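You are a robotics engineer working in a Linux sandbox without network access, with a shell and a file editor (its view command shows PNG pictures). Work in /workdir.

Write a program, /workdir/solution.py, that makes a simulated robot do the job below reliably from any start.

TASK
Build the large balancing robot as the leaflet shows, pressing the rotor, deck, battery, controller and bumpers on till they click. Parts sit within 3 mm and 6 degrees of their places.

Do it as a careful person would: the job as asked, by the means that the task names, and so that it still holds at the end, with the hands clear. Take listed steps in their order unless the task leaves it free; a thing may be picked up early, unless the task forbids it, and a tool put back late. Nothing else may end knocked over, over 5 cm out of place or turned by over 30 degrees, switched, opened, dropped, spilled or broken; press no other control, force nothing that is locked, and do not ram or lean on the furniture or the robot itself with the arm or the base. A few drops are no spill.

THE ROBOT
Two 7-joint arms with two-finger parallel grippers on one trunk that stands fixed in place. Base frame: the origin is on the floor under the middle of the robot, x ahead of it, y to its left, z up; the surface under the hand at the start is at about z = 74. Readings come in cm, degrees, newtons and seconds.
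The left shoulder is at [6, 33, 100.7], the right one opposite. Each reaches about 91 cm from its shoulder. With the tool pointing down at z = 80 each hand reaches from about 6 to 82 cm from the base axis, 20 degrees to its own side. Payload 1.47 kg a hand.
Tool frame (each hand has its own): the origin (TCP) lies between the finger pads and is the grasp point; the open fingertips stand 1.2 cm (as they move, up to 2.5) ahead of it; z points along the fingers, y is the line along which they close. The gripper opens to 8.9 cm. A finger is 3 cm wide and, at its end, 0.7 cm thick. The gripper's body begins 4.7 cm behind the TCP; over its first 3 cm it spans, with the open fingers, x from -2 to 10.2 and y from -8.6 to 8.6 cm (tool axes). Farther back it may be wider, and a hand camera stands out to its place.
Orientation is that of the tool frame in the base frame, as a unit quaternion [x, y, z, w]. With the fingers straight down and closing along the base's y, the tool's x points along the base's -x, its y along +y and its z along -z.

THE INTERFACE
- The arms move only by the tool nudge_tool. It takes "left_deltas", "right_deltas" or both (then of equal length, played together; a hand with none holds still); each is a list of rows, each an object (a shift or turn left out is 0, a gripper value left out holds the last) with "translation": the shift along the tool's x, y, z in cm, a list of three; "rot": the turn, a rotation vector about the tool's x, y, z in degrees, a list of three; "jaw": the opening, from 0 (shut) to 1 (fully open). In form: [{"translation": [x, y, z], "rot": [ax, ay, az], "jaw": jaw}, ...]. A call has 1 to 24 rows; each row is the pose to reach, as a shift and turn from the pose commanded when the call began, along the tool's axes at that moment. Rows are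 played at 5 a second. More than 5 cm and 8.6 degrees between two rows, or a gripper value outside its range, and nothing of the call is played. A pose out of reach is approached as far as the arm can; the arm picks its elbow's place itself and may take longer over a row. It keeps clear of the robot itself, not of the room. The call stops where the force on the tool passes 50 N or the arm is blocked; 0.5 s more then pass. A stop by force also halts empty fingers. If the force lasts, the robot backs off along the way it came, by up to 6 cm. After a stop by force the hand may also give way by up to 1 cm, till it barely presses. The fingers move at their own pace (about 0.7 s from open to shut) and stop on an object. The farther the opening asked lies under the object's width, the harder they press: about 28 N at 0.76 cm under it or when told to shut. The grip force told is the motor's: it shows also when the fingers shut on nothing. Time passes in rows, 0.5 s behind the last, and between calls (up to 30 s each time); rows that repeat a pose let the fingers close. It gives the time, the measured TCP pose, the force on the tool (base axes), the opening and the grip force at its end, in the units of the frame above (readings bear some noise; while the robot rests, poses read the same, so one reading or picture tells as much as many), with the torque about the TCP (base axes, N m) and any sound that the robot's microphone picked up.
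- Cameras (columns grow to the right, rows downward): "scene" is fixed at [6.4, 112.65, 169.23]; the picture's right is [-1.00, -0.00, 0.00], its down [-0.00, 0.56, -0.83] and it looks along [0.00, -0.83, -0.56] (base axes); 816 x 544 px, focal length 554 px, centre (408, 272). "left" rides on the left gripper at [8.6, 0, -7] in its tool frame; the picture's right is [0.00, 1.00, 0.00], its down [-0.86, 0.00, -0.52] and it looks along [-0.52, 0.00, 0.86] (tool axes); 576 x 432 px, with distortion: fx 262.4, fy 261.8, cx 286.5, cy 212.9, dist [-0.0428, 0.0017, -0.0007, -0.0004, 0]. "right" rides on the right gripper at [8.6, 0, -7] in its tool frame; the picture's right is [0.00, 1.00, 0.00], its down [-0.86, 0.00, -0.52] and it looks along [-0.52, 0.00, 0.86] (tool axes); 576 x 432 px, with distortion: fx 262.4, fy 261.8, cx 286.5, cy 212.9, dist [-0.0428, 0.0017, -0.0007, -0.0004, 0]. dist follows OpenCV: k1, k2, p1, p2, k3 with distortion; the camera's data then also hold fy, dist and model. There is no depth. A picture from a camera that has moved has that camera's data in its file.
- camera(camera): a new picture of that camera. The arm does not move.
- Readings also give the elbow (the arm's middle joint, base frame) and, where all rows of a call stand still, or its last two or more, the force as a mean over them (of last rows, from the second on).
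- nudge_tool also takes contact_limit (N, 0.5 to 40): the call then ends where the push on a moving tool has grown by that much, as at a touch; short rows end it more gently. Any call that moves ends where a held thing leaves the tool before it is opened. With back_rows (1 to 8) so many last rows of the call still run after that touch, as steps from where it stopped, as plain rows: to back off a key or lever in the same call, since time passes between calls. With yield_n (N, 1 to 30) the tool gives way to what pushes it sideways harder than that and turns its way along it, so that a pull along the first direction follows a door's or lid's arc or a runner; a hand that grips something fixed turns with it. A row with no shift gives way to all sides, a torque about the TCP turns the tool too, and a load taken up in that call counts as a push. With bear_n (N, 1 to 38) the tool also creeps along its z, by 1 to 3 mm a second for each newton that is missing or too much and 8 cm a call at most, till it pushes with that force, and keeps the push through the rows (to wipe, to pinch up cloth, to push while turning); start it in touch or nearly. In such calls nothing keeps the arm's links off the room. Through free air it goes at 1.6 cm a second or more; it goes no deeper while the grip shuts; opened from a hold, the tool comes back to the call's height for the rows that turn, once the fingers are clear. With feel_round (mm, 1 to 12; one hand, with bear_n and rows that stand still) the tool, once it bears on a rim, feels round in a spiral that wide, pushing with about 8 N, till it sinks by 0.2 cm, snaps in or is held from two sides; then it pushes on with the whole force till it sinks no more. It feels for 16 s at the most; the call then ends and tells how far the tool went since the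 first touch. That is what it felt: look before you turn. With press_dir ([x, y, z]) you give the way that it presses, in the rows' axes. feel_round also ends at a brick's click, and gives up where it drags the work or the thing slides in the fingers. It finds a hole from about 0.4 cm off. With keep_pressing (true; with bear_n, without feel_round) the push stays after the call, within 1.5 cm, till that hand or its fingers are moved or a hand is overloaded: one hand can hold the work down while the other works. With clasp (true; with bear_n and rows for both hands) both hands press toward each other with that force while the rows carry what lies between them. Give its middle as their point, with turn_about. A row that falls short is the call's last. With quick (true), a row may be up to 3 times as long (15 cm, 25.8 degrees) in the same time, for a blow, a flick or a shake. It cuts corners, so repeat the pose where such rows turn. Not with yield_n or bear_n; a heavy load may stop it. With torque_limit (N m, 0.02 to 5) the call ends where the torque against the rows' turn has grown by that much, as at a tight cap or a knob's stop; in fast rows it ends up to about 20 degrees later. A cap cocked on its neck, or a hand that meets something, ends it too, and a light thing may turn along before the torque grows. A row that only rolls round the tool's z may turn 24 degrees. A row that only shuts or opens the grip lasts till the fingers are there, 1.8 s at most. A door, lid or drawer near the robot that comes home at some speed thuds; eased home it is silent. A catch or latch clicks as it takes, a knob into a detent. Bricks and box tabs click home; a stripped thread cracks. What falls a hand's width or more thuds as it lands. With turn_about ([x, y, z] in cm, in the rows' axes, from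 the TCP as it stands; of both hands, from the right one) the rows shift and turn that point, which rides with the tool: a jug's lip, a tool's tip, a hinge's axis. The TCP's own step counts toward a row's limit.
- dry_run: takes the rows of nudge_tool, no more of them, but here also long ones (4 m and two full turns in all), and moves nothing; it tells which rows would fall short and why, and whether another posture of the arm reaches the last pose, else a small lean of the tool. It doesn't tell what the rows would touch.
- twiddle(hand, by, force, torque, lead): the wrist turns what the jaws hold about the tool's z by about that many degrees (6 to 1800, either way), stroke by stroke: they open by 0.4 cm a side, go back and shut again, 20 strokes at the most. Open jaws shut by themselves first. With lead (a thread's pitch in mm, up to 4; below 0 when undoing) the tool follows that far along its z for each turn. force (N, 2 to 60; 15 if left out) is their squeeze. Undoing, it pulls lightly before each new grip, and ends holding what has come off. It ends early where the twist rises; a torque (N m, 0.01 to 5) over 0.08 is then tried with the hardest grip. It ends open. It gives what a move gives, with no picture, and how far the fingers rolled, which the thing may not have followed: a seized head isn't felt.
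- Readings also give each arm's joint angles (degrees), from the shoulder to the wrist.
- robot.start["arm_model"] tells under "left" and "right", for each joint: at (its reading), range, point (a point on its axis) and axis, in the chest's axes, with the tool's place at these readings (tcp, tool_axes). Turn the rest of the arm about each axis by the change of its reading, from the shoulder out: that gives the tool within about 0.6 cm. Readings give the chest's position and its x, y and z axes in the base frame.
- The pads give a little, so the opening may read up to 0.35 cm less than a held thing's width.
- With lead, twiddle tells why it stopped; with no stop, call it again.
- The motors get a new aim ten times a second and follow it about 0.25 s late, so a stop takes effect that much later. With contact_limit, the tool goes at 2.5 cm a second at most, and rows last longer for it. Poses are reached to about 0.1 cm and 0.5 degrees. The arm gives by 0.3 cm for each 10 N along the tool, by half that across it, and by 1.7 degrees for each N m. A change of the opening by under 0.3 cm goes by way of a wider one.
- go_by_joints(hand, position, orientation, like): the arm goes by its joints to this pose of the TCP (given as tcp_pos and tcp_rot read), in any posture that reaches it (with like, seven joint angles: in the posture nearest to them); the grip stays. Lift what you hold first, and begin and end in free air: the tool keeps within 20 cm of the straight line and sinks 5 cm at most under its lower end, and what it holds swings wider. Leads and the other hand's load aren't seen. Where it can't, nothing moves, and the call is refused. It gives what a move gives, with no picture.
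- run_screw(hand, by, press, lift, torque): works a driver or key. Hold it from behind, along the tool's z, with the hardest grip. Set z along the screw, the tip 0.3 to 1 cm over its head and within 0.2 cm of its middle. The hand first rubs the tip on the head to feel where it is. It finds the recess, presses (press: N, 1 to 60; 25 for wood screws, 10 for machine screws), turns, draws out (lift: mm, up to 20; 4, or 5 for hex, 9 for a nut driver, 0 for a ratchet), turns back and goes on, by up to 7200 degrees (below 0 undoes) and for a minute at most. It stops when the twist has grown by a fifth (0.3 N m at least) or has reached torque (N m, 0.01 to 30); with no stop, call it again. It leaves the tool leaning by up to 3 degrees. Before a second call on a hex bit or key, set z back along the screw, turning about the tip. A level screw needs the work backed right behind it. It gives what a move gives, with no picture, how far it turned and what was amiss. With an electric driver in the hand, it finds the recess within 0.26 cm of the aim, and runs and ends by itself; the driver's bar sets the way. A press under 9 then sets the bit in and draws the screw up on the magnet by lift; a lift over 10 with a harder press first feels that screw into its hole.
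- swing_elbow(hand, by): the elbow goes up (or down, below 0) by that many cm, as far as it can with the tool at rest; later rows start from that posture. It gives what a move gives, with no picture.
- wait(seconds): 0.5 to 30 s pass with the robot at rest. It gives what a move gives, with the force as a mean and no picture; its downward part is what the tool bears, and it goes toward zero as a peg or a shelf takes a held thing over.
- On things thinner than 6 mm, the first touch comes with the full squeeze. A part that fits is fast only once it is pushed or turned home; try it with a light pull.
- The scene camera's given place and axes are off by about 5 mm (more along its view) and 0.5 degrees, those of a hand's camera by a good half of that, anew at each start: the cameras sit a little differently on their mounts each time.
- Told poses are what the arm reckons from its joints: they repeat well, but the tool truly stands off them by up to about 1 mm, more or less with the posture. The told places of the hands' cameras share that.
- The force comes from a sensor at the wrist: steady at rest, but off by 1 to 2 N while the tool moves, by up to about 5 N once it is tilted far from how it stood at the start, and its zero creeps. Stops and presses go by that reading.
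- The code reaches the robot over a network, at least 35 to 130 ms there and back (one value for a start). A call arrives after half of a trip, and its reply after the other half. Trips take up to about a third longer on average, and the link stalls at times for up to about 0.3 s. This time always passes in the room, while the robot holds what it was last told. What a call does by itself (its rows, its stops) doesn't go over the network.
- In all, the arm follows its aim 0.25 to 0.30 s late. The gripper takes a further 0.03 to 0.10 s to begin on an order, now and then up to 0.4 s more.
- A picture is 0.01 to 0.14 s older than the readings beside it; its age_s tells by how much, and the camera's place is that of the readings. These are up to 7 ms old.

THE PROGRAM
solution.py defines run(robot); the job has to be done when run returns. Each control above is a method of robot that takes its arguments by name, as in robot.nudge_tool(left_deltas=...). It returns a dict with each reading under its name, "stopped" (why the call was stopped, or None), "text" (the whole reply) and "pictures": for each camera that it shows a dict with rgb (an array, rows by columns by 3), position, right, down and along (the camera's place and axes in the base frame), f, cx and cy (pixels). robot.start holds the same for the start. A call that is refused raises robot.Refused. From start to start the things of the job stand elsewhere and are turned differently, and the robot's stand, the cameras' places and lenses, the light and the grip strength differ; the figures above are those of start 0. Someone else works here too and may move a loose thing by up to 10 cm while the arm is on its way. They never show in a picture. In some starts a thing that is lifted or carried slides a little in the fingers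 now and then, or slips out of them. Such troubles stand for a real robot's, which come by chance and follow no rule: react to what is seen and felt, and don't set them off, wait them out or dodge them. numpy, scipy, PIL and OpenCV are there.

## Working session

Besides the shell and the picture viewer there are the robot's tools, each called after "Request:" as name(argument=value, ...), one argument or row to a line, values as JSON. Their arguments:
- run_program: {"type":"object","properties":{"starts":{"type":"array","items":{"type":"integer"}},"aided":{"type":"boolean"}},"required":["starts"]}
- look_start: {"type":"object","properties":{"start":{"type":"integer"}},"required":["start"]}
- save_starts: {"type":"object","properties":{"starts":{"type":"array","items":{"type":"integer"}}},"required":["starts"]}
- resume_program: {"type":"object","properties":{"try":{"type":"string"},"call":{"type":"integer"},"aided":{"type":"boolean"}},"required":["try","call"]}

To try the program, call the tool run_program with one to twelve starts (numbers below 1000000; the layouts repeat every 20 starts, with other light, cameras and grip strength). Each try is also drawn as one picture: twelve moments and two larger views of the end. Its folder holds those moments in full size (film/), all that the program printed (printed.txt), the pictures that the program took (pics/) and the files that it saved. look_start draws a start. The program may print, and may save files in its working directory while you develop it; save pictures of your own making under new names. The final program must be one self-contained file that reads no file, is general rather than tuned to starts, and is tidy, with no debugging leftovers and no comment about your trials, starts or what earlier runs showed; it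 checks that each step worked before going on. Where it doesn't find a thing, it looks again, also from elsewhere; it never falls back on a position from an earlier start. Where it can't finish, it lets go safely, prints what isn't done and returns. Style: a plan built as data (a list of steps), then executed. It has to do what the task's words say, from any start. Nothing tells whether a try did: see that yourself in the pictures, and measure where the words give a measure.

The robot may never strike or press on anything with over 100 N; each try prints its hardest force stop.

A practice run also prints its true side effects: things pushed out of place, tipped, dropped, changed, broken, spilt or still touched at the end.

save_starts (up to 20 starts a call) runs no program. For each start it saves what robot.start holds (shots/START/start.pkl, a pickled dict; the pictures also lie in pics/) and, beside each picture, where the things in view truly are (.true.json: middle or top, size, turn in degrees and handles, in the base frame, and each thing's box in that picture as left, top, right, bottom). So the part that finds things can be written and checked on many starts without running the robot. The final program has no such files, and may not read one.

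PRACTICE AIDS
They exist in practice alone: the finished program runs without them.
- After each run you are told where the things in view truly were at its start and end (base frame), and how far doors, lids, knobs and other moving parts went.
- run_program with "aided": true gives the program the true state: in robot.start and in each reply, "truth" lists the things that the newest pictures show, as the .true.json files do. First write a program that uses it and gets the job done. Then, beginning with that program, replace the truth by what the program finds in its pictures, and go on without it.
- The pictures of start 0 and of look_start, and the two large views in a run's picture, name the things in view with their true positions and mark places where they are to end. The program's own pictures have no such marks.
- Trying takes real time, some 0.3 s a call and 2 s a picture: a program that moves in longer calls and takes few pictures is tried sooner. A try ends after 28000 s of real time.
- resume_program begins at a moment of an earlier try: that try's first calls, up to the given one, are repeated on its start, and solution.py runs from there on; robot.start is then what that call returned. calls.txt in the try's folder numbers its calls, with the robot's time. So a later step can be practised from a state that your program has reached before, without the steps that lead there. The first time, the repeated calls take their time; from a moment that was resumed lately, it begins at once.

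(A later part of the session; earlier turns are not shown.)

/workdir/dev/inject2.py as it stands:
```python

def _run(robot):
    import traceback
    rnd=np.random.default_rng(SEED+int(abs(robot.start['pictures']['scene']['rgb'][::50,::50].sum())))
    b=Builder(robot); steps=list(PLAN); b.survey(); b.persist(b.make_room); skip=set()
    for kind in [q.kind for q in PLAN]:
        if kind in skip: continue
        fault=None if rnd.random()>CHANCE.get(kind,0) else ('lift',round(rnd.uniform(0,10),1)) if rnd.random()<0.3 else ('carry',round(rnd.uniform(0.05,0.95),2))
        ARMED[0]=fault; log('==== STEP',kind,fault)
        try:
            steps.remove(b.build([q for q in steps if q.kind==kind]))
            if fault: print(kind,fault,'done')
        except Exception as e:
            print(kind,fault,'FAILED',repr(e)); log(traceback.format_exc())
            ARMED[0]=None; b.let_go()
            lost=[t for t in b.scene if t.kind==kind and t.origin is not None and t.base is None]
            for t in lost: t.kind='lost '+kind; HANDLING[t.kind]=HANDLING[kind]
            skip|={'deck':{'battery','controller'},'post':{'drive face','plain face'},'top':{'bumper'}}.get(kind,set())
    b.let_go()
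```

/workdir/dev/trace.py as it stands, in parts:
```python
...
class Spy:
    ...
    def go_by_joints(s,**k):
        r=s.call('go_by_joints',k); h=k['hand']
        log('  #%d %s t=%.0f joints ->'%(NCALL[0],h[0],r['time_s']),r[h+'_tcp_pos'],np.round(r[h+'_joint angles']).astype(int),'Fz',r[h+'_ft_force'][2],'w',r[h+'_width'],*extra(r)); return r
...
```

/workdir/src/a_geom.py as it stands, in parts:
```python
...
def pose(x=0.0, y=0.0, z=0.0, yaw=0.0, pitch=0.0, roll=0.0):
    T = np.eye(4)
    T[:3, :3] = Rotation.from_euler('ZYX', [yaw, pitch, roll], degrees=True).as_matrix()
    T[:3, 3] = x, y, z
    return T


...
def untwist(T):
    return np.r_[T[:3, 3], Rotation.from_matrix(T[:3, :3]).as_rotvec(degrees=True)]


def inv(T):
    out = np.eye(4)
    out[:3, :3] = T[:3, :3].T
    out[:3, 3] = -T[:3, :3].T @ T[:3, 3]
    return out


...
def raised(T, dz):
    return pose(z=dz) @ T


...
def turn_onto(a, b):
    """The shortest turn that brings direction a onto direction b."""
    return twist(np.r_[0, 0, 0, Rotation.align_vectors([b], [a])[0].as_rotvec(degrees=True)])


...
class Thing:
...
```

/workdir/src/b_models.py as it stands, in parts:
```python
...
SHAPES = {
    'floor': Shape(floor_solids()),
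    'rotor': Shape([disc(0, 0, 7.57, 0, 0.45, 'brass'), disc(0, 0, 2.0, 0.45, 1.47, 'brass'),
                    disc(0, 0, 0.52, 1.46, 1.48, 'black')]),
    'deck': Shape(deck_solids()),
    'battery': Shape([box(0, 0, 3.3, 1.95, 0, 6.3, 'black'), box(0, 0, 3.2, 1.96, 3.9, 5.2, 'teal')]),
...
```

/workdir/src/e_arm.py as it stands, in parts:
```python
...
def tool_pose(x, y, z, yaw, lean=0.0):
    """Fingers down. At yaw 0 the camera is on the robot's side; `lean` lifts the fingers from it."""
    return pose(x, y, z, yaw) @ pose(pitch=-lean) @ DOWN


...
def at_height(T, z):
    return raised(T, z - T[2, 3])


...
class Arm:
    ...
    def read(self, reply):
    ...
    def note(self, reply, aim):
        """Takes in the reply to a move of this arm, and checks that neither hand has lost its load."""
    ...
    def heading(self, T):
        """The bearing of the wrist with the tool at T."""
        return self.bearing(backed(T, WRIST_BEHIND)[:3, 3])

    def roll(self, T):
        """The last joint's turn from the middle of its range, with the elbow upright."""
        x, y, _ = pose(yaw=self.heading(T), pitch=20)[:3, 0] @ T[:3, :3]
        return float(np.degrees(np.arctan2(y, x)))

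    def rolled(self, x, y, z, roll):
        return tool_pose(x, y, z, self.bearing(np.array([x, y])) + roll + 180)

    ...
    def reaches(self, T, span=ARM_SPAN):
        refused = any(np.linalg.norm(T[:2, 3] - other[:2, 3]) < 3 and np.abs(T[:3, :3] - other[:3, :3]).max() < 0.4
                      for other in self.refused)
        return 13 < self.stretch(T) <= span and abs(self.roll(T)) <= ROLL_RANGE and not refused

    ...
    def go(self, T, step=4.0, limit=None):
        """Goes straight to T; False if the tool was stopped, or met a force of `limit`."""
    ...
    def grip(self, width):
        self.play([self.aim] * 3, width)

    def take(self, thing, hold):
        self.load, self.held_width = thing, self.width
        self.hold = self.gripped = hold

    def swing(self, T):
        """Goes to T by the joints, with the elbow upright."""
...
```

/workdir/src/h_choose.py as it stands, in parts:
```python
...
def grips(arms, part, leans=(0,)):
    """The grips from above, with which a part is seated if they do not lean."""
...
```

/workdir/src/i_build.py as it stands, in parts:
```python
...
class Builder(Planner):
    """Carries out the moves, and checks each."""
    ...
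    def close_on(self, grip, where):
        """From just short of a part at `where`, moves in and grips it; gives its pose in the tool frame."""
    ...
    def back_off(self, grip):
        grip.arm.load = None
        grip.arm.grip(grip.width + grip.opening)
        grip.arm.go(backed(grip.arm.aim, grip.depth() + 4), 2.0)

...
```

```bash
cd /workdir; cat src/i_build.py src/z_main.py
```

```text
# ---------------------------------------------------------------- building

TRIES = 12
HOVER, LIFT = 0.5, 3.0
SNUG, LOOSE = (0.04, 0.05, 0.3, 0.1, 0.3, 0.2), (0.4, 0.05, 0.4, 0.05, 4.0, 0.05)
IN_SLOT = (0.005, 0.2, 0.03, 1.0, 0.02, 0.5)
PECKS = [(0, 0), (0, 0), (0.12, 0), (-0.12, 0), (0, 0.1), (0, -0.1), (0.22, 0), (-0.22, 0), (0, 0.2), (0, -0.2)]


def leeway(part, sigma):
    """How far a part may be off; the turn of a round one cannot be seen."""
    return (*sigma[:5], 0.01) if HANDLING[part.kind].turns == ROUND else sigma


def slides(arm):
    """The holds into which a load may have slid along the fingers."""
    return [pose(z=z) @ arm.gripped for z in np.arange(0.5, grip_in_use(arm).depth(), 0.6)]


def swings(arm):
    """The holds into which a load may have swung between the fingers; of a round one that cannot be seen."""
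    pads = (0, 0, tip_reach(arm.held_width) - 1)
    angles = () if HANDLING[arm.load.kind].turns == ROUND else (-32, -20, -9, 0, 9, 20, 32)
    return [about(pads, pose(pitch=angle)) @ arm.gripped for angle in angles]


class Builder(Planner):
    """Carries out the moves, and checks each."""

    def measure_hold(self, arm, views):
        """Measures how the load lies in the fingers; False if the views do not show it."""
        load, tool = arm.load, views[0].tool
        others = self.without(load)

        def fitted(hold, sigma, reaches):
            trial = replace(load, pose=tool @ hold)
            share = fit([trial], views, others + [trial], leeway(load, sigma), reaches, tool)
            return share, share * sum(Edges(view, trial, others).found() for view in views), inv(tool) @ trial.pose

        usual = SNUG if len(views) == 1 else LOOSE
        share, merit, hold = fitted(arm.gripped, usual, (4, 2, 2))
        for starts, sigma, doubtful, gain in (slides, usual, 0.95, 1.1), (swings, LOOSE, 0.6, 1.4):
            for start in starts(arm) if share < doubtful else ():
                other = fitted(start, sigma, (6, 3, 2))
                if other[0] > max(share, WELL_SEEN) and other[1] > gain * merit:
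                    share, merit, hold = other
                    arm.gripped = hold
        if share > SEEN:
            arm.hold, load.pose = hold, arm.pose @ hold
        return share > SEEN

    def close_on(self, grip, where):
        """From just short of a part at `where`, moves in and grips it; gives its pose in the tool frame."""
        arm, part, T = grip.arm, grip.part, where @ grip.tool
        arm.go(backed(T, grip.depth() + 1.5), 1.0, 6)
        if not (arm.go(backed(T, 0.6), 1.0, 5) and arm.go(T, 0.15, 4)) and untwist(inv(arm.pose) @ T)[2] > 0.3:
            arm.go(backed(arm.pose, 2))
            raise Setback(f'the fingers landed on something at the {part.kind}', part)
        arm.grip(0)
        if abs(arm.width - grip.width) > min(0.4, grip.width / 2):
            self.back_off(grip)
            raise Setback(f'the fingers missed the {part.kind}', part)
        kept_by_the_pads = [1, 0, 1, 0, 1, 0]
        return twist(untwist(inv(arm.pose) @ T) * kept_by_the_pads) @ inv(grip.tool)

    def back_off(self, grip):
        grip.arm.load = None
        grip.arm.grip(grip.width + grip.opening)
        grip.arm.go(backed(grip.arm.aim, grip.depth() + 4), 2.0)

    def measure_part(self, part, view):
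        """Measures from close by a part that is about to be picked up, and first the rack that it is in."""
        sigma = leeway(part, (1, 1, 0.03, 0.02, 0.02, 5)) if part.tilt() < 0.5 else (0.4, 0.4, 0.1, 2, 2, 4)
        if rack := part.base:
            share, (T,) = best_fit([rack], turned(rack), [view], self.without(rack), ON_TABLE, (8, 4, 2, 2))
            if share < WELL_SEEN:
                raise Setback(f'the {rack.kind} is not where it was', rack)
            move(self.group(rack), T @ inv(rack.pose))
            sigma = IN_SLOT if HANDLING[part.kind].edge_on else sigma
        trials, others = [replace(part, pose=change @ part.pose) for _, change in turned(part)], self.without(part)
        frame = pose(*part.middle(), yaw_of(part.pose))
        shares = [fit([trial], [view], others + [trial], sigma, (12, 6, 3, 2), frame) for trial in trials]
        if max(shares) < SEEN:
            raise Setback(f'the {part.kind} is not where it was', part)
        part.pose = part.origin = trials[int(np.argmax(shares))].pose

    def approach(self, grip):
        """Brings the hand up to a part, and checks that it lies as was thought."""
        arm, part, before = grip.arm, grip.part, grip.part.pose
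        T = backed(part.pose @ grip.tool, grip.depth() + 3)
        self.travel(arm, T)
        arm.grip(grip.width + grip.opening)
        if not arm.go(T, 2.0, 6):
            raise Setback(f'something is in the way of the {part.kind}', part)
        self.measure_part(part, arm.look())
        change = untwist(inv(before) @ part.pose)
        if np.linalg.norm(change[:3]) > 1 or np.linalg.norm(change[3:]) > 10:
            raise Setback(f'the {part.kind} lies otherwise than was thought')

    def pick(self, grip):
        arm, part = grip.arm, grip.part
        self.approach(grip)
        arm.take(part, self.close_on(grip, part.pose))
        part.base = None
        arm.to_height(arm.pose[2, 3] + LIFT, 0.6, 15)

    def drag(self, grip, where):
        """Sets the shut fingers lightly on a part, draws it along the table and looks where it went."""
        arm, part = grip.arm, grip.part
        shift = pose(*(where - part.pose)[:2, 3])
        self.approach(grip)
        T = part.pose @ grip.tool
        if arm.go(raised(T, 0.6), 1.0, 5) and not arm.to_height(T[2, 3] - 1.0, 0.1, 3):
            arm.press(line(arm.aim, shift @ arm.aim, 0.6)[:24], 5)
            part.pose = shift @ part.pose
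        arm.go(backed(arm.pose, 4), 2.0)
        self.find_again(part)

    def set_down(self, arm, where):
        """Puts the load down at a free place, by touch. The floor plate is carried there low."""
        part = arm.load
        if part is self.floor:
            arm.go(raised(where @ inv(arm.hold), LIFT), 1.0, 8)
        else:
            self.travel(arm, where @ inv(arm.hold))
        seen = self.measure_hold(arm, [arm.look()])
        T = where @ inv(arm.hold)
        arm.hover(raised(T, 1.0))
        arm.to_height(T[2, 3] - 1.5, 0.1, 4)
        self.back_off(replace(grip_in_use(arm), opening=PINCH_OPENING))
        if not seen or part.tilt() > 4 or abs(part.pose[2, 3] - TABLE_Z) > 0.4:
            raise Setback(f'the {part.kind} may not stand upright', part)
        level([part])

    def hand_over(self, giver, where, taker):
        """Holds the load up between the arms, where the other hand takes it."""
        part, arm = giver.load, taker.arm
        self.travel(giver, where @ inv(giver.hold))
        self.measure_hold(giver, [giver.look()])
        arm.grip(taker.width + taker.opening)
        arm.swing(backed(part.pose @ taker.tool, 18))
        arm.go(backed(part.pose @ taker.tool, taker.depth() + 3), 2.0, 6)
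        seen = replace(part)
        if fit([seen], [arm.look()], self.without(part) + [seen], (0.2, 0.2, 0.2, 1, 1, 1), (8, 4, 2, 2)) < SEEN:
            seen = part
        try:
            hold = self.close_on(taker, seen.pose)
        except Setback as setback:
            part.fumbles += 1
            arm.go(backed(arm.pose, 12))
            raise Setback(setback, None if giver.load else part) from None
        given = replace(grip_in_use(giver), opening=PINCH_OPENING)
        arm.take(part, max((hold @ tumble for tumble in tumbles(part.kind)), key=lambda T: -T[2, 2]))
        self.back_off(given)
        giver.go(backed(giver.pose, 8))

    def call_watcher(self, arm, hover):
        """Brings the free hand to where it sees from the side a load that hovers over its seat."""
        watcher = arm.partner
        for T in self.watching_poses(arm, hover)[:4]:
            try:
                watcher.grip(FULL_WIDTH)
                watcher.swing(T)
                return watcher
            except Setback:
                if not arm.load:
                    raise
        return None

    def sight(self, arm, watcher):
        """Measures where the assembly stands; gives the views, the watcher's brought into line with the arm's."""
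        assembly, views = self.group(self.floor), [arm.look()]
        level(assembly)
        if fit(assembly, views, self.scene, (0.7, 0.7, 0.1, 0.1, 0.1, 3)) < PLAINLY_SEEN:
            raise Setback('the assembly is not where it was', self.floor)
        if watcher:
            view, seen = watcher.look(), [replace(thing) for thing in assembly]
            fit(seen, [view], self.without(*assembly) + seen, (0.2, 0.2, 0.2, 0.15, 0.15, 0.15), (4, 2, 2))
            view.pose = self.floor.pose @ inv(seen[0].pose) @ view.pose
            views.append(view)
        return views

    def slide_home(self, arm, home, entry):
        """Lowers a part that lies loosely in its seat; True if it went in and came to rest."""
        if not arm.to_height(home + entry - 0.7, 0.1, 4):
            return False
        arm.ease(min(home + 0.6, arm.pose[2, 3]), 0.5, 6)
        return not arm.to_height(home - 0.6, 0.1, 4) and arm.pose[2, 3] < home + 0.3 * entry

    def press_home(self, arm, home, entry):
        """Presses a part on, harder each time; True if it clicked."""
        clicks = arm.clicks
        arm.to_height(home - 0.5, 0.1, 4)
        if arm.clicks == clicks and arm.pose[2, 3] > home + entry - 0.3:
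            arm.press([arm.aim] * 3, 8, feel_round=3)
        if arm.clicks == clicks and arm.pose[2, 3] > home + entry - 0.15:
            return False
        for force in (12, 18, 26, 36):
            arm.to_height(arm.pose[2, 3] - 2.0, 0.1, force)
            if arm.clicks > clicks:
                return True
        return False

    def insert(self, arm, seat):
        """Takes the load to its seat; where it does not go in, measures anew and tries beside."""
        part, handling = arm.load, HANDLING[arm.load.kind]
        lift = handling.entry + HOVER
        hover = raised(self.floor.pose @ seat @ inv(arm.hold), lift)
        self.travel(arm, hover)
        watcher = self.call_watcher(arm, hover) if handling.edge_on else None
        push = self.press_home if handling.clicks else self.slide_home
        for peck in [None, *PECKS]:
            views = self.sight(arm, watcher)
            self.measure_hold(arm, views)
            T = self.floor.pose @ seat @ pose(*peck or ()) @ inv(views[0].tool @ arm.hold) @ arm.pose
            if np.linalg.norm(untwist(inv(hover) @ T)[3:]) > 8:
                raise Setback(f'the {part.kind} has turned in the fingers')
            if not arm.hover(raised(T, lift)):
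                arm.ease(arm.pose[2, 3] + LIFT, 0.5, 6)
            elif not peck:
                continue
            else:
                arm.settle(raised(T, lift), apply(arm.hold, (0, 0, handling.entry / 3)))
                if push(arm, T[2, 3], handling.entry):
                    return self.release(arm, seat, watcher)
                if not arm.ease(T[2, 3] + lift, 0.5, 6):
                    break
            if part.is_tall() and not watcher:
                watcher = self.call_watcher(arm, hover)
        raise Unfinished(f'the {part.kind} does not go into its seat')

    def is_seated(self, part, seat):
        turns = itertools.product(range(0, 360, HANDLING[part.kind].turns), tumbles(part.kind))
        offs = (untwist(inv(self.floor.pose @ seat @ pose(yaw=yaw) @ tumble) @ part.pose) for yaw, tumble in turns)
        return any(np.linalg.norm(off[:3]) < 0.3 and np.linalg.norm(off[3:]) < 5 for off in offs)

    def release(self, arm, seat, watcher):
        """Lets the load go in its seat; if it is of those that do not click, looks whether it sits there."""
        part = arm.load
        self.back_off(grip_in_use(arm))
        part.base, part.pose = self.floor, self.floor.pose @ seat
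        if not HANDLING[part.kind].clicks:
            views = self.sight(arm, watcher)
            trial = replace(part)
            share = fit([trial], views, self.without(part) + [trial], (0.1, 0.1, 0.3, 0.5, 0.5, 1), (6, 3, 2))
            if share < SEEN or not self.is_seated(trial, seat):
                part.base = None
                raise Setback(f'the {part.kind} does not seem to sit in its seat', part)
        level(self.group(self.floor))

    def carry_out(self, move):
        arm = move.grip.arm
        if not move.grip.width:
            return self.drag(move.grip, move.goal)
        if not arm.load:
            self.pick(move.grip)
        if move.taker:
            self.hand_over(arm, move.goal, move.taker)
        elif move.step:
            self.insert(arm, move.goal)
        else:
            self.set_down(arm, move.goal)

    def persist(self, next_move):
        """Makes the moves that `next_move` gives, till it gives none; looks anew after each setback."""
        for _ in range(TRIES):
            if not (move := next_move()):
                return
            try:
                self.carry_out(move)
            except Setback as setback:
                print(f'Setback: {setback}.')
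                if setback.thing:
                    self.find_again(setback.thing)
        raise Unfinished('a part could not be fitted in many tries')

    def build(self, steps):
        """Does one of these steps, which are of one kind, and gives it back."""
        parts = [thing for thing in self.scene if thing.kind == steps[0].kind and thing.base is not self.floor]

        def done():
            by_sight = not (self.holder() or HANDLING[steps[0].kind].clicks)
            return [(part, step) for part, step in itertools.product(parts, steps)
                    if (by_sight or part.base is self.floor) and self.is_seated(part, step.seat)]

        self.persist(lambda: None if done() else self.choose(steps, parts))
        part, step = done()[0]
        part.base, part.pose = self.floor, self.floor.pose @ step.seat
        return step

    def let_go(self):
        """Puts down whatever a hand still holds, and takes both hands out of the way."""
        if arm := self.holder():
            grip, part = grip_in_use(arm), arm.load
            places = [part.origin] + [standing(grip, xy, yaw_of(part.pose)) for xy in self.free_spots(part, [arm])]
            with contextlib.suppress(Setback):
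                self.set_down(arm, min(places, key=lambda where: awkwardness(grip, where, self.without(part))))
        for arm in self.arms:
            with contextlib.suppress(Setback):
                self.park(arm)


def run(robot):
    builder = Builder(robot)
    steps = list(PLAN)
    try:
        builder.survey()
        builder.persist(builder.make_room)
        while steps:
            steps.remove(builder.build([step for step in steps if step.kind == steps[0].kind]))
        print('The balancing robot is built.')
    except (Unfinished, Setback, robot.Refused) as trouble:
        print(f'Stopped: {trouble}. Not fitted: {", ".join(step.kind for step in steps)}.')
    builder.let_go()
```

```bash
cd /workdir; ls runs | tail -12; cat mkdev.sh mkinj2.sh; for d in runs/022*; do echo $d; ls $d; done 2>/dev/null | head -40
```

```text
019_start0
019_start2
019_start6
020_start21
020_start35
020_start39
021_start44
021_start47
021_start49
022_start45
022_start46
022_start56
#!/bin/bash
cd /workdir; cat src/[a-z]_*.py dev/trace.py dev/${1:-x4}.py > solution.py; python -c "import ast;ast.parse(open('solution.py').read())"
#!/bin/bash
cd /workdir; (cat src/[a-z]_*.py dev/trace.py dev/x4.py dev/inject.py dev/inject2.py; echo "SEED=$1"; echo "CHANCE=$2"; echo "import warnings; warnings.simplefilter('ignore')") > solution.py; python -c "import ast;ast.parse(open('solution.py').read())"
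runs/022_start45
calls.txt
film
film.png
fits.pkl
found_0061.pkl
found_0087.pkl
found_0239.pkl
found_0273.pkl
found_0325.pkl
found_0359.pkl
found_0413.pkl
found_0448.pkl
holds.pkl
pics
printed.txt
scene.pkl
scene_0061.pkl
scene_0087.pkl
scene_0119.pkl
scene_0141.pkl
scene_0162.pkl
scene_0183.pkl
scene_0205.pkl
scene_0221.pkl
scene_0255.pkl
scene_0291.pkl
scene_0307.pkl
scene_0341.pkl
scene_0378.pkl
scene_0395.pkl
scene_0430.pkl
scene_0468.pkl
solution.py
trace.txt
truth.pkl
views.pkl
runs/022_start46
calls.txt
film
```

```bash
cd /workdir; cat dev/trace.py; cat dev/x4.py; cat dev/sm.py
```

```text
# ================= dev tracing
import time, pickle
T0=time.time()
np.set_printoptions(precision=2,suppress=True,linewidth=200)
def pp(T):
    e=Rotation.from_matrix(T[:3,:3]).as_euler('ZYX',degrees=True)
    return '(%.2f %.2f %.2f | %.2f %.2f %.2f)'%(*T[:3,3],*e)
LOGF=open('trace.txt','w')
def log(*a):
    print(*a,file=LOGF,flush=True)
def extra(reply):
    return ['CONTACT '+l[11:17] if 'as much as was asked' in l else l[:200] for l in reply['text'].split('\n') if l and not l.startswith(('left_','right_','chest','time_s','left joints','right joints'))]
VIEWS=[]; NCALL=[0]; TRUTH=[]; LAST=[None]
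KIND={'cube floor plate':'floor','slotted post':'post','plain face':'plain face','blue drive face':'drive face','cube top plate':'top','brass rotor':'rotor','orange deck':'deck','black battery':'battery','green controller':'controller','round bumper':'bumper'}
class Spy:
    def __init__(s,rb): s.rb=rb; s.start=rb.start; s.Refused=rb.Refused
    def __getattr__(s,k): return getattr(s.rb,k)
    def call(s,name,k):
        try: r=getattr(s.rb,name)(**k)
        except s.rb.Refused as e:
            NCALL[0]+=1; log('  #%d REFUSED'%NCALL[0],name,str(k)[:200],e); raise
        NCALL[0]+=1; LAST[0]=r
        if r.get('truth'): TRUTH.append((NCALL[0],r['truth']))
        return r
    def camera(s,**k):
        r=s.call('camera',k); x=[l for l in r['text'].split('\n') if 'heard' in l]; log('  #%d %s look'%(NCALL[0],k['camera'][0]),*x); return r
    def go_by_joints(s,**k):
        r=s.call('go_by_joints',k); h=k['hand']
        log('  #%d %s t=%.0f joints ->'%(NCALL[0],h[0],r['time_s']),r[h+'_tcp_pos'],np.round(r[h+'_joint angles']).astype(int),'Fz',r[h+'_ft_force'][2],'w',r[h+'_width'],*extra(r)); return r
    def nudge_tool(s,**k):
        r=s.call('nudge_tool',k); h='left' if 'left_deltas' in k else 'right'; rows=k.pop(h+'_deltas')
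        log('  #%d %s t=%.0f n=%d %s%s%s ->'%(NCALL[0],h[0],r['time_s'],len(rows),np.array(rows[-1]['translation']),' jaw %.1f'%(rows[-1]['jaw']*8.88) if 'jaw' in rows[-1] else '',' '+str(k).replace('contact_limit','lim') if k else ''),r[h+'_tcp_pos'],'F',r[h+'_ft_force'],'w',r[h+'_width'],*extra(r)); return r
_look=Arm.look
def look(self):
    v=_look(self); v.n=NCALL[0]
    VIEWS.append((NCALL[0],self.name,self.pose.copy(),self.width,self.mount.copy()))
    return v
Arm.look=look
FITS=[]; HOLDS=[]; QUIET=[False]
_fit=fit
def fit(things,views,scene,sigma,reaches=(8,4,2,2),frame=None):
    before=things[0].pose.copy()
    s=_fit(things,views,scene,sigma,reaches,frame)
    if len(views)<=2 or QUIET[0]:
        if not QUIET[0]: log('     fit %s x%d v%d share %.2f %s moved %s'%(things[0].kind,len(things),len(views),s,pp(things[0].pose),untwist(inv(before)@things[0].pose)))
        FITS.append(([v.n for v in views],[(t.kind,t.pose.copy()) for t in things],[(t.kind,t.pose.copy()) for t in scene if t not in things and t.kind!='hand'],s))
    return s
_best=best_fit
def best_fit(things,changes,views,*a):
    s,P=_best(things,changes,views,*a)
    if len(views)>2: log('  found',things[0].kind,'share %.2f'%s,pp(P[0]),'scores',np.array([c[0] for c in changes]))
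    return s,P
def dump(b):
    pickle.dump(VIEWS,open('views.pkl','wb')); pickle.dump(FITS,open('fits.pkl','wb')); pickle.dump(TRUTH,open('truth.pkl','wb')); pickle.dump(HOLDS,open('holds.pkl','wb'))
def snapshot(b,name):
    pickle.dump(dict(scene=[(t.kind,t.pose,b.scene.index(t.base) if t.base else None) for t in b.scene],table=b.table.corners,mounts=[a.mount for a in b.arms]),open(name,'wb'))

_co=Builder.carry_out
def carry_out(self,m):
    g=m.grip
    log('== MOVE',g.part.kind,g.arm.name,'from',pp(g.part.pose),'grip',pp(g.tool),'w',g.width,'seat' if m.step else 'pass' if m.taker else 'spot',pp(m.goal),'real %.0f'%(time.time()-T0))
    try: _co(self,m)
    except Exception as e:
        log('!! ',type(e).__name__,e); raise
    finally:
        dump(self); snapshot(self,'scene_%04d.pkl'%NCALL[0])
Builder.carry_out=carry_out
_mh=Builder.measure_hold
def measure_hold(self,arm,views):
    QUIET[0]=True; g0=arm.gripped; t0=time.time(); n0=len(FITS)
    HOLDS.append(dict(views=[(v.n,v.pose.copy()) for v in views],kind=arm.load.kind,gripped=g0,hold=arm.hold,width=arm.held_width,scene=[(t.kind,t.pose.copy()) for t in self.without(arm.load)],partner=(arm.partner.pose.copy(),arm.partner.width),own=(arm.pose.copy(),arm.width)))
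    r=_mh(self,arm,views); QUIET[0]=False
    sh=[f[3] for f in FITS[n0:]]; del FITS[n0+1:]
    FITS[n0]=(FITS[n0][0],[(arm.load.kind,views[0].tool@arm.hold)],FITS[n0][2],sh[0])
    log('     hold',r,'%.1fs'%(time.time()-t0),'shares',np.array([sh[0],max(sh)]),'SLID' if arm.gripped is not g0 else '','vs gripped',untwist(arm.hold@inv(g0)),'foot',arm.hold[:3,3]-g0[:3,3])
    return r
Builder.measure_hold=measure_hold
_loc=locate
def locate(thing,guesses,views,others):
    QUIET[0]=True; n0=len(FITS); T,s=_loc(thing,guesses,views,others); QUIET[0]=False; del FITS[n0:]
    FITS.append(([v.n for v in views],[(thing.kind,T)],[(t.kind,t.pose.copy()) for t in others],s))
    log('  LOCATE',thing.kind,'share %.2f'%s,pp(T),'middle',apply(T,thing.shape.middle),'views',[v.n for v in views]); return T,s
_run=run
_init=Builder.__init__
B=[None]
def init(self,robot): _init(self,robot); B[0]=self
Builder.__init__=init
_sv=Builder.survey
def survey(self):
    _sv(self)
    for a in self.arms: log('mount',a.name,untwist(a.mount))
    snapshot(self,'scene.pkl'); log('real %.0f'%(time.time()-T0))
Builder.survey=survey
def run(robot):
    try: _run(Spy(robot))
    finally:
        dump(B[0]); log('END real %.0f'%(time.time()-T0), 'floor',pp(B[0].floor.pose) if B[0].floor else None)
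# compact story of a run: sm.py RUN [kind]
import sys,re
L=open(f'/workdir/runs/{sys.argv[1]}/trace.txt').read().split('\n'); out=[]; on=True
for i,l in enumerate(L):
    if l.startswith('==== STEP'):
        on=len(sys.argv)<3 or any(k in l for k in sys.argv[2:])
        if on: out.append('\n%d %s:'%(i+1,l[10:]))
    elif not on: continue
    elif l.startswith('== MOVE'):
        m=re.match(r'== MOVE (.*) (left|right) from .* w (\S+) (seat|pass|spot)',l); out.append('%s/%s/%s@%d'%('drag' if m[3]=='0' else m[4],m[2][0],m[3],i+1))
    elif l.startswith('!!'): out.append('!'+l.split(' ',3)[3][4:].replace(' the fingers','')[:32]+'!')
    elif 'REFOUND' in l:
        m=re.search(r'(\[.*?\]) tilt (\d+) (.*) real',l); t=re.search(r'tilt (\S+) yaw \S+ off (\S+)',m[3]); out.append('{t%s%s}'%(m[2],' true t%s off %s'%t.groups() if t else ''))
    elif 'REFUSED' in l: out.append('REFUSED')
print(*out)
```

```bash
cd /workdir; grep -h -B3 REFUSED runs/02*/trace.txt | cut -c1-330 | head -70; cat dev/x4.py
```

```text
  #237 r t=536 n=3 [0. 0. 0.] jaw 0.0 -> [32.0, 4.72, 77.05] F [-0.2, 0.1, 0.0] w 2.2
  #238 r t=538 n=7 [-1.22 -0.   -2.75] {'lim': 15} -> [31.98, 4.76, 80.07] F [0.2, 0.6, -0.1] w 2.2
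  #239 r t=540 n=6 [ -6.68   0.01 -15.09] -> [32.02, 4.7, 96.56] F [0.3, 0.7, 0.0] w 2.2
  #240 REFUSED go_by_joints {'hand': 'right', 'position': [45.14999999999997, -4.1634939970972, 96.55225788398988], 'orientation': [0.6129108661611301, 0.6129108661611302, 0.35261915736614946, -0.35261915736614935], 'like': [10. it found no way there; nothing moved
--
  #429 r t=1012 n=3 [0. 0. 0.] jaw 0.0 -> [47.03, -1.94, 76.57] F [0.3, 0.1, 1.2] w 2.12
  #430 r t=1014 n=7 [ 0.08 -0.02 -3.04] {'lim': 15} -> [46.96, -1.97, 79.58] F [0.2, 0.6, 0.0] w 2.12
  #431 r t=1016 n=6 [  0.4   -0.04 -16.54] -> [46.91, -1.98, 96.12] F [0.4, 0.7, -0.1] w 2.12
  #432 REFUSED go_by_joints {'hand': 'right', 'position': [50.749999999999964, -3.2443112655186135, 96.11109880600468], 'orientation': [0.6127949065450735, 0.6127949065450733, 0.3528206378776823, -0.3528206378776824], 'like': [1 it found no way there; nothing moved
!!  Setback the right arm did not get where it was sent
== MOVE bumper right from (46.96 -2.02 94.95 | 132.09 1.59 179.60) grip (0.03 -0.00 -1.18 | 180.00 -0.14 0.00) w 2.12 spot (46.98 -2.03 75.98 | -45.00 60.14 180.00) real 1953
  #433 REFUSED go_by_joints {'hand': 'right', 'position': [47.71425377107061, -2.7642537710716875, 96.11109436770866], 'orientation': [0.33141357403559185, 0.8001031451912656, 0.19134171618254486, -0.4619397662556432], 'like': [ it found no way there; nothing moved
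!!  Setback the right arm did not get where it was sent
== MOVE bumper right from (46.96 -2.02 94.95 | 132.09 1.59 179.60) grip (0.03 -0.00 -1.18 | 180.00 -0.14 0.00) w 2.12 spot (50.32 -2.03 75.98 | -135.00 60.14 180.00) real 1954
  #434 REFUSED go_by_joints {'hand': 'right', 'position': [49.585746228929324, -2.764253771071687, 96.11109436770866], 'orientation': [0.8001031451912657, 0.33141357403559174, 0.46193976625564326, -0.1913417161825449], 'like': [ it found no way there; nothing moved
!!  Setback the right arm did not get where it was sent
== MOVE bumper right from (46.96 -2.02 94.95 | 132.09 1.59 179.60) grip (0.03 -0.00 -1.18 | 180.00 -0.14 0.00) w 2.12 spot (51.18 -2.03 75.98 | -45.00 60.14 180.00) real 1956
  #435 REFUSED go_by_joints {'hand': 'right', 'position': [51.914253771070605, -2.7642537710716875, 96.11109436770866], 'orientation': [0.33141357403559185, 0.8001031451912656, 0.19134171618254486, -0.4619397662556432], 'like':  it found no way there; nothing moved
--
  #253 l t=604 n=3 [0. 0. 0.] jaw 0.0 -> [52.26, 5.26, 76.85] F [-1.8, -1.1, -1.0] w 2.13
  #254 l t=606 n=7 [-0.83 -0.   -2.9 ] {'lim': 15} -> [52.2, 5.32, 79.84] F [-1.9, -0.6, -1.1] w 2.13
  #255 l t=608 n=6 [ -4.49  -0.03 -15.84] -> [52.19, 5.3, 96.41] F [-1.4, -0.8, -0.3] w 2.13
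  #256 REFUSED go_by_joints {'hand': 'left', 'position': [52.14999999999997, 5.767309966812444, 96.31798932794058], 'orientation': [-0.6120143654342179, 0.612014365434218, -0.3541728624586468, -0.35417286245864693], 'like': [7.1 it found no way there; nothing moved
--
  #346 r t=845 n=3 [0. 0. 0.] jaw 0.0 -> [51.8, -0.21, 77.2] F [-0.7, -0.1, -0.3] w 2.13
  #347 r t=847 n=7 [-0.79 -0.   -2.94] {'lim': 15} -> [51.76, -0.18, 80.26] F [-0.7, 0.1, 0.0] w 2.13
  #348 r t=849 n=6 [ -4.31   0.02 -15.97] -> [51.73, -0.19, 96.76] F [-0.9, -0.1, -0.6] w 2.13
  #349 REFUSED go_by_joints {'hand': 'right', 'position': [51.799999999999955, -1.8956845445184423, 96.74225861521133], 'orientation': [0.6117166939587119, 0.6117166939587115, 0.35468674394770366, -0.35468674394770366], 'like':  it found no way there; nothing moved
!!  Setback the right arm did not get where it was sent
== MOVE bumper right from (51.76 0.60 94.62 | -2.06 -0.14 90.08) grip (0.00 2.14 0.79 | -90.00 -75.21 180.00) w 2.13 spot (52.15 4.16 75.21 | 180.00 -0.00 15.21) real 1365
  #350 REFUSED go_by_joints {'hand': 'right', 'position': [52.149999999999956, 2.30667943128472, 96.74225861521133], 'orientation': [0.6123724356957947, 0.6123724356957944, 0.35355339059327356, -0.35355339059327356], 'like': [16 it found no way there; nothing moved
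!!  Setback the right arm did not get where it was sent
== MOVE bumper right from (51.76 0.60 94.62 | -2.06 -0.14 90.08) grip (0.00 2.14 0.79 | -90.00 -75.21 180.00) w 2.13 spot (51.67 0.02 75.21 | 135.00 -0.00 15.21) real 1366
  #351 REFUSED go_by_joints {'hand': 'right', 'position': [50.35515416972424, -1.2948458302767891, 96.74225861521133], 'orientation': [0.8001031451912657, 0.3314135740355918, 0.46193976625564315, -0.1913417161825448], 'like': [2 it found no way there; nothing moved
!!  Setback the right arm did not get where it was sent
== MOVE bumper right from (51.76 0.60 94.62 | -2.06 -0.14 90.08) grip (0.00 2.14 0.79 | -90.00 -75.21 180.00) w 2.13 spot (51.93 0.02 75.21 | -135.00 0.00 15.21) real 1369
  #352 REFUSED go_by_joints {'hand': 'right', 'position': [53.24484583027567, -1.2948458302767996, 96.74225861521133], 'orientation': [0.33141357403559196, 0.8001031451912657, 0.1913417161825449, -0.4619397662556431], 'like': [1 it found no way there; nothing moved

_co=Builder.carry_out
def carry_out(self,m):
    g=m.grip
    log('== MOVE',g.part.kind,g.arm.name,'from',pp(g.part.pose),'grip',pp(g.tool),'w',g.width,'seat' if m.step else 'pass' if m.taker else 'spot',pp(m.goal),'real %.0f'%(time.time()-T0))
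    try: _co(self,m)
    except Exception as e:
        log('!! ',type(e).__name__,e); raise
    finally:
        dump(self); snapshot(self,'scene_%04d.pkl'%NCALL[0])
Builder.carry_out=carry_out
_mh=Builder.measure_hold
def measure_hold(self,arm,views):
    QUIET[0]=True; g0=arm.gripped; t0=time.time(); n0=len(FITS)
    HOLDS.append(dict(views=[(v.n,v.pose.copy()) for v in views],kind=arm.load.kind,gripped=g0,hold=arm.hold,width=arm.held_width,scene=[(t.kind,t.pose.copy()) for t in self.without(arm.load)],partner=(arm.partner.pose.copy(),arm.partner.width),own=(arm.pose.copy(),arm.width)))
    r=_mh(self,arm,views); QUIET[0]=False
    sh=[f[3] for f in FITS[n0:]]; del FITS[n0+1:]
    FITS[n0]=(FITS[n0][0],[(arm.load.kind,views[0].tool@arm.hold)],FITS[n0][2],sh[0])
    log('     hold',r,'%.1fs'%(time.time()-t0),'shares',np.array([sh[0],max(sh)]),'SLID' if arm.gripped is not g0 else '','vs gripped',untwist(arm.hold@inv(g0)),'foot',arm.hold[:3,3]-g0[:3,3])
    return r
Builder.measure_hold=measure_hold
_loc=locate
def locate(thing,guesses,views,others):
    QUIET[0]=True; n0=len(FITS); T,s=_loc(thing,guesses,views,others); QUIET[0]=False; del FITS[n0:]
    FITS.append(([v.n for v in views],[(thing.kind,T)],[(t.kind,t.pose.copy()) for t in others],s))
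    log('  LOCATE',thing.kind,'share %.2f'%s,pp(T),'middle',apply(T,thing.shape.middle),'views',[v.n for v in views]); return T,s
_run=run
_init=Builder.__init__
B=[None]
def init(self,robot): _init(self,robot); B[0]=self
Builder.__init__=init
_sv=Builder.survey
def survey(self):
    _sv(self)
    for a in self.arms: log('mount',a.name,untwist(a.mount))
    snapshot(self,'scene.pkl'); log('real %.0f'%(time.time()-T0))
Builder.survey=survey
def run(robot):
    try: _run(Spy(robot))
    finally:
        dump(B[0]); log('END real %.0f'%(time.time()-T0), 'floor',pp(B[0].floor.pose) if B[0].floor else None)
```

```bash
cd /workdir; cat > dev/x8.py <<'EOF'

def run(robot):
    rb=Spy(robot); b=Builder(rb); right,left=b.arms
    left.swing(left.rolled(32,52,106,0))
    arm=right
    def J(): return np.round(LAST[0]['right_joint angles']).astype(int)
    def direct(T,like=True):
        side=-float(np.sign(arm.shoulder[1]))
        k=dict(like=[side * arm.heading(T), 0, 0, 110, 0, 70, -side * arm.roll(T)]) if like else {}
        try:
            arm.note(rb.go_by_joints(hand=arm.name,position=T[:3,3].tolist(),orientation=Rotation.from_matrix(T[:3,:3]).as_quat().tolist(),**k),T); return True
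        except rb.Refused: return False
    def mk(p,q):
        T=np.eye(4); T[:3,:3]=Rotation.from_quat(q).as_matrix(); T[:3,3]=p; return T
    targets=[mk([50.75,-3.24,97],[.6128,.6128,.3528,-.3528]),mk([47.7,-2.76,97],[.3314,.8001,.1913,-.4619]),mk([49.6,-2.76,97],[.8001,.3314,.4619,-.1913])]
    for T in targets:
        for yaw in (-48,42,132):
            S=tool_pose(46.9,-2,97,yaw)
            if not arm.reaches(S): continue
            direct(S); j0=J(); r0=arm.roll(S)
            ok=direct(T); s='roll %.0f -> %.0f start %s direct %s'%(r0,arm.roll(T),j0,ok)
            if ok: s+=' %s'%J()
            else:
                ok=direct(raised(T,4)); s+=' | raised %s %s'%(ok,J())
                if ok: direct(S)
                U=T.copy(); U[:3,:3]=turn_onto(T[:3,2],np.array([0,0,-1.]))[:3,:3]@T[:3,:3]
                ok=direct(U); s+=' | upright %s %s'%(ok,J())
                if ok:
                    ok=direct(T); s+=' then joints %s %s'%(ok,J())
                    if not ok:
                        arm.go(T); s+=' then rows %s off %s'%(J(),untwist(inv(T)@arm.pose))
            print(s)
    direct(arm.rolled(43,-15,104,0))
EOF
./mkdev.sh x8; grep -n "def turn_onto" -A8 src/a_geom.py
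```

```text
77:def turn_onto(a, b):
78-    """The shortest turn that brings direction a onto direction b."""
79-    return twist(np.r_[0, 0, 0, Rotation.align_vectors([b], [a])[0].as_rotvec(degrees=True)])
80-
81-
82-def ranked(options):
83-    """The options that can be done, each a tuple led by its cost, the cheapest first."""
84-    return sorted((option for option in options if option[0] < np.inf), key=lambda option: option[0])
85-
```

Request:
run_program(
  starts=[0],
  aided=true,
)

```text
start 0: the program ran to its end; ended at 44 s after 14 calls; force stops 0; side effects: none; picture: runs/023_start0/film.png
truly, at the start (base frame, cm): cube floor plate middle [53.2, 5.8, 81.5], turned -97.0 degrees; slotted post middle [43.0, 18.3, 81.4], turned -90.0 degrees; slotted post middle [47.6, 18.3, 81.4], turned -90.0 degrees; slotted post middle [52.2, 18.3, 81.4], turned -90.0 degrees; slotted post middle [56.8, 18.3, 81.4], turned -90.0 degrees; plain face middle [39.2, 33.2, 81.2], turned -65.0 degrees; plain face middle [44.2, 35.6, 81.2], turned -65.0 degrees; blue drive face middle [48.6, 37.6, 81.2], turned -65.0 degrees; blue drive face middle [53.7, 39.9, 81.2], turned -65.0 degrees; cube top plate middle [51.8, -17.3, 74.9], turned -178.0 degrees; brass rotor middle [35.2, -8.0, 74.7], turned 114.0 degrees; orange deck middle [30.6, -22.0, 74.8], turned -85.0 degrees; black battery middle [52.5, -41.7, 77.2], turned -174.0 degrees; green controller middle [34.7, -30.5, 75.0], turned -156.0 degrees; round bumper middle [42.4, -29.0, 74.7], turned 125.0 degrees; round bumper middle [67.6, -30.2, 74.7], turned 163.0 degrees
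truly, at the end (base frame, cm): cube floor plate middle [53.2, 5.8, 81.5], turned -97.0 degrees; slotted post middle [43.0, 18.3, 81.4], turned -90.0 degrees; slotted post middle [47.6, 18.3, 81.4], turned -90.0 degrees; slotted post middle [52.2, 18.3, 81.4], turned -90.0 degrees; slotted post middle [56.8, 18.3, 81.4], turned -90.0 degrees; plain face middle [39.2, 33.2, 81.2], turned -65.0 degrees; plain face middle [44.2, 35.6, 81.2], turned -65.0 degrees; blue drive face middle [48.6, 37.6, 81.2], turned -65.0 degrees; blue drive face middle [53.7, 39.9, 81.2], turned -65.0 degrees; cube top plate middle [51.8, -17.3, 74.9], turned -178.0 degrees; brass rotor middle [35.2, -8.0, 74.7], turned 114.0 degrees; orange deck middle [30.6, -22.0, 74.8], turned -85.0 degrees; black battery middle [52.5, -41.7, 77.2], turned -174.0 degrees; green controller middle [34.7, -30.5, 75.0], turned -156.0 degrees; round bumper middle [42.4, -29.0, 74.7], turned 125.0 degrees; round bumper middle [67.6, -30.2, 74.7], turned 163.0 degrees
roll 95 -> 103 start [ 37   8   0 106   0  66 -95] direct True [ -22    8   39  124   71   56 -121]
roll -85 -> 103 start [ 34   8   4 107  -1  65  86] direct True [ -19    8   36  124   71   56 -121]
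roll 95 -> 123 start [ 36   8   2 106   0  66 -95] direct True [  -2   30   21   91   41   92 -126]
roll -85 -> 123 start [ 37   8   0 107   0  65  85] direct True [  -2   31   22   91   41   93 -126]
roll 95 -> 61 start [ 35   8   2 107   0  65 -95] direct True [-52  10  79 151 -21 -32   0]
roll -85 -> 61 start [ 37   8   0 107   0  65  85] direct True [-52  10  79 151 -21 -32   0]
```

```bash
cd /workdir; for r in runs/022*; do echo $r; grep -n -E "joints ->|REFUSED|== MOVE" $r/trace.txt | grep -B3 -A3 REFUSED | cut -c1-190 | sed -E 's/([0-9]\.[0-9]{2})[0-9]+/\1/g' | head -32; done
```

```text
runs/022_start45
runs/022_start46
341:== MOVE bumper right from (32.22 5.71 74.00 | -106.09 0.00 0.00) grip (1.02 -0.00 3.04 | -0.00 24.00 180.00) w 2.19 spot (45.15 -1.25 75.18 | 90.00 -84.00 -0.00) real 810
342:  #229 l t=519 joints -> [32.02, 52.02, 105.99] [-35 -31  -1 130   0  81   0] Fz 0.1 w 3.4
343:  #230 r t=523 joints -> [31.48, 3.15, 93.39] [ 26 -17  27 146  33  30 134] Fz 0.3 w 8.88
354:  #240 REFUSED go_by_joints {'hand': 'right', 'position': [45.14, -4.16, 96.55], 'orientation': [0.61, 0.61, 0.35
365:  #241 r t=572 joints -> [40.62, -2.99, 96.52] [ 18 -14  18 138  30  40 121] Fz 0.0 w 0.0 heard: thud stopped (right hand): the held thing left the tool; the commanded pose is now the me
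367:  #243 r t=576 joints -> [31.93, -51.97, 106.07] [-35 -31  -1 130   0  81   0] Fz 0.2 w 0.0
369:== MOVE bumper left from (40.93 -1.95 93.47 | -106.23 0.00 0.10) grip (0.00 0.00 2.65 | 60.00 0.00 180.00) w 2.19 seat (-6.50 -6.50 13.98 | 180.00 0.00 0.00) real 1266
--
622:  #420 r t=984 joints -> [47.08, -1.98, 95.98] [ 42   9  -6 107   1  64 134] Fz 0.1 w 8.84
627:== MOVE bumper right from (47.06 -2.02 75.42 | 131.92 0.00 180.00) grip (0.00 0.00 -1.08 | 180.00 0.00 0.00) w 2.19 spot (50.75 -2.21 75.99 | -90.00 60.00 180.00) real 1921
628:  #422 r t=999 joints -> [47.03, -1.94, 93.0] [ 39  11  -2 110   0  59  85] Fz 0.3 w 8.84
639:  #432 REFUSED go_by_joints {'hand': 'right', 'position': [50.74, -3.24, 96.11], 'orientation': [0.61, 0.61, 0.35
641:== MOVE bumper right from (46.96 -2.02 94.95 | 132.09 1.59 179.60) grip (0.03 -0.00 -1.18 | 180.00 -0.14 0.00) w 2.12 spot (46.98 -2.03 75.98 | -45.00 60.14 180.00) real 1953
642:  #433 REFUSED go_by_joints {'hand': 'right', 'position': [47.71, -2.76, 96.11], 'orientation': [0.33, 0.80, 0.19
644:== MOVE bumper right from (46.96 -2.02 94.95 | 132.09 1.59 179.60) grip (0.03 -0.00 -1.18 | 180.00 -0.14 0.00) w 2.12 spot (50.32 -2.03 75.98 | -135.00 60.14 180.00) real 1954
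645:  #434 REFUSED go_by_joints {'hand': 'right', 'position': [49.58, -2.76, 96.11], 'orientation': [0.80, 0.33, 0.46
647:== MOVE bumper right from (46.96 -2.02 94.95 | 132.09 1.59 179.60) grip (0.03 -0.00 -1.18 | 180.00 -0.14 0.00) w 2.12 spot (51.18 -2.03 75.98 | -45.00 60.14 180.00) real 1956
648:  #435 REFUSED go_by_joints {'hand': 'right', 'position': [51.91, -2.76, 96.11], 'orientation': [0.33, 0.80, 0.19
650:== MOVE bumper right from (46.96 -2.02 94.95 | 132.09 1.59 179.60) grip (0.03 -0.00 -1.18 | 180.00 -0.14 0.00) w 2.12 spot (50.14 -1.60 75.98 | 180.00 60.14 180.00) real 1957
651:  #436 r t=1020 joints -> [49.13, -1.54, 96.15] [ 38  -2   8 135 -94  39 124] Fz 0.4 w 2.12
660:  #443 r t=1039 joints -> [50.83, -1.47, 104.04] [ 34  14   1  87   0  79 135] Fz 0.0 w 3.12
runs/022_start56
371:  #244 l t=564 joints -> [52.14, 4.24, 96.01] [ 35  14  -4 100   1  65 134] Fz -1.0 w 8.89
375:== MOVE bumper left from (52.17 4.94 75.10 | 0.42 0.00 90.00) grip (-0.00 1.70 -0.26 | -90.00 75.00 0.00) w 2.19 spot (52.15 4.17 75.84 | 180.00 0.00 165.00) real 955
376:  #246 l t=590 joints -> [52.18, 6.45, 93.33] [ 27   9  -2 114  18  52 105] Fz -0.6 w 8.89
387:  #256 REFUSED go_by_joints {'hand': 'left', 'position': [52.14, 5.76, 96.31], 'orientation': [-0.61, 0.61, -0.35
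390:== MOVE bumper left from (52.18 5.05 94.70 | -0.83 0.05 89.11) grip (-0.00 1.72 -0.22 | -90.00 75.12 0.00) w 2.13 spot (41.10 -6.30 75.10 | -135.00 0.00 89.88) real 998
391:  #257 l t=612 joints -> [41.24, -6.46, 96.35] [47 25  2 83  0 87  3] Fz -0.3 w 2.13
400:  #264 l t=631 joints -> [32.07, 52.01, 106.01] [-35 -31  -1 130   0  81   0] Fz -1.0 w 3.12
--
507:  #337 r t=818 joints -> [51.75, -0.04, 95.98] [ 37  18  -1  95   0  67 135] Fz -0.8 w 8.89
512:== MOVE bumper right from (51.80 0.65 75.10 | -1.66 0.00 90.00) grip (0.00 2.10 0.77 | -90.00 -75.00 180.00) w 2.19 spot (51.80 -0.03 75.24 | 180.00 0.00 15.00) real 1330
513:  #339 r t=832 joints -> [51.71, -1.3, 93.28] [ 29  13   2 109  16  51 113] Fz 0.0 w 8.89
524:  #349 REFUSED go_by_joints {'hand': 'right', 'position': [51.79, -1.89, 96.74], 'orientation': [0.61, 0.61, 0.35
526:== MOVE bumper right from (51.76 0.60 94.62 | -2.06 -0.14 90.08) grip (0.00 2.14 0.79 | -90.00 -75.21 180.00) w 2.13 spot (52.15 4.16 75.21 | 180.00 -0.00 15.21) real 1365
527:  #350 REFUSED go_by_joints {'hand': 'right', 'position': [52.14, 2.30, 96.74], 'orientation': [0.61, 0.61, 0.35
529:== MOVE bumper right from (51.76 0.60 94.62 | -2.06 -0.14 90.08) grip (0.00 2.14 0.79 | -90.00 -75.21 180.00) w 2.13 spot (51.67 0.02 75.21 | 135.00 -0.00 15.21) real 1366
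530:  #351 REFUSED go_by_joints {'hand': 'right', 'position': [50.35, -1.29, 96.74], 'orientation': [0.80, 0.33, 0.46
532:== MOVE bumper right from (51.76 0.60 94.62 | -2.06 -0.14 90.08) grip (0.00 2.14 0.79 | -90.00 -75.21 180.00) w 2.13 spot (51.93 0.02 75.21 | -135.00 0.00 15.21) real 1369
533:  #352 REFUSED go_by_joints {'hand': 'right', 'position': [53.24, -1.29, 96.74], 'orientation': [0.33, 0.80, 0.19
535:== MOVE bumper right from (51.76 0.60 94.62 | -2.06 -0.14 90.08) grip (0.00 2.14 0.79 | -90.00 -75.21 180.00) w 2.13 spot (52.40 4.10 75.05 | -135.00 0.00 30.21) real 1371
536:  #353 r t=856 joints -> [53.46, 3.07, 96.78] [  13   39   13   71   34   90 -116] Fz 0.1 w 2.13
545:  #360 r t=876 joints -> [31.97, -52.03, 105.98] [-36 -31  -1 130   0  80   0] Fz -0.4 w 3.07
```

```bash
cd /workdir; python - <<'EOF'
s=open('dev/x8.py').read()
s=s.replace("    targets=[","""    part=Thing('bumper',SHAPES['bumper'],pose(42.4,-29,74))
    g=min(grips([arm],part),key=lambda g:abs(arm.roll(part.pose@g.tool)))
    G=part.pose@g.tool
    arm.swing(at_height(G,97)); arm.grip(4); arm.go(raised(G,4),2); arm.take(part,b.close_on(g,part.pose)); arm.go(at_height(arm.aim,97))
    targets=[""").replace("97],","96.1],").replace("-2,97,","-2,96.1,")
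s=s.replace("    direct(arm.rolled(43,-15,104,0))","    arm.swing(at_height(G,97)); arm.go(raised(G,1),2); arm.go(raised(G,-1),.1,4); b.back_off(g)")
open('dev/x8.py','w').write(s)
EOF
./mkdev.sh x8
```

```text
(no output)
```

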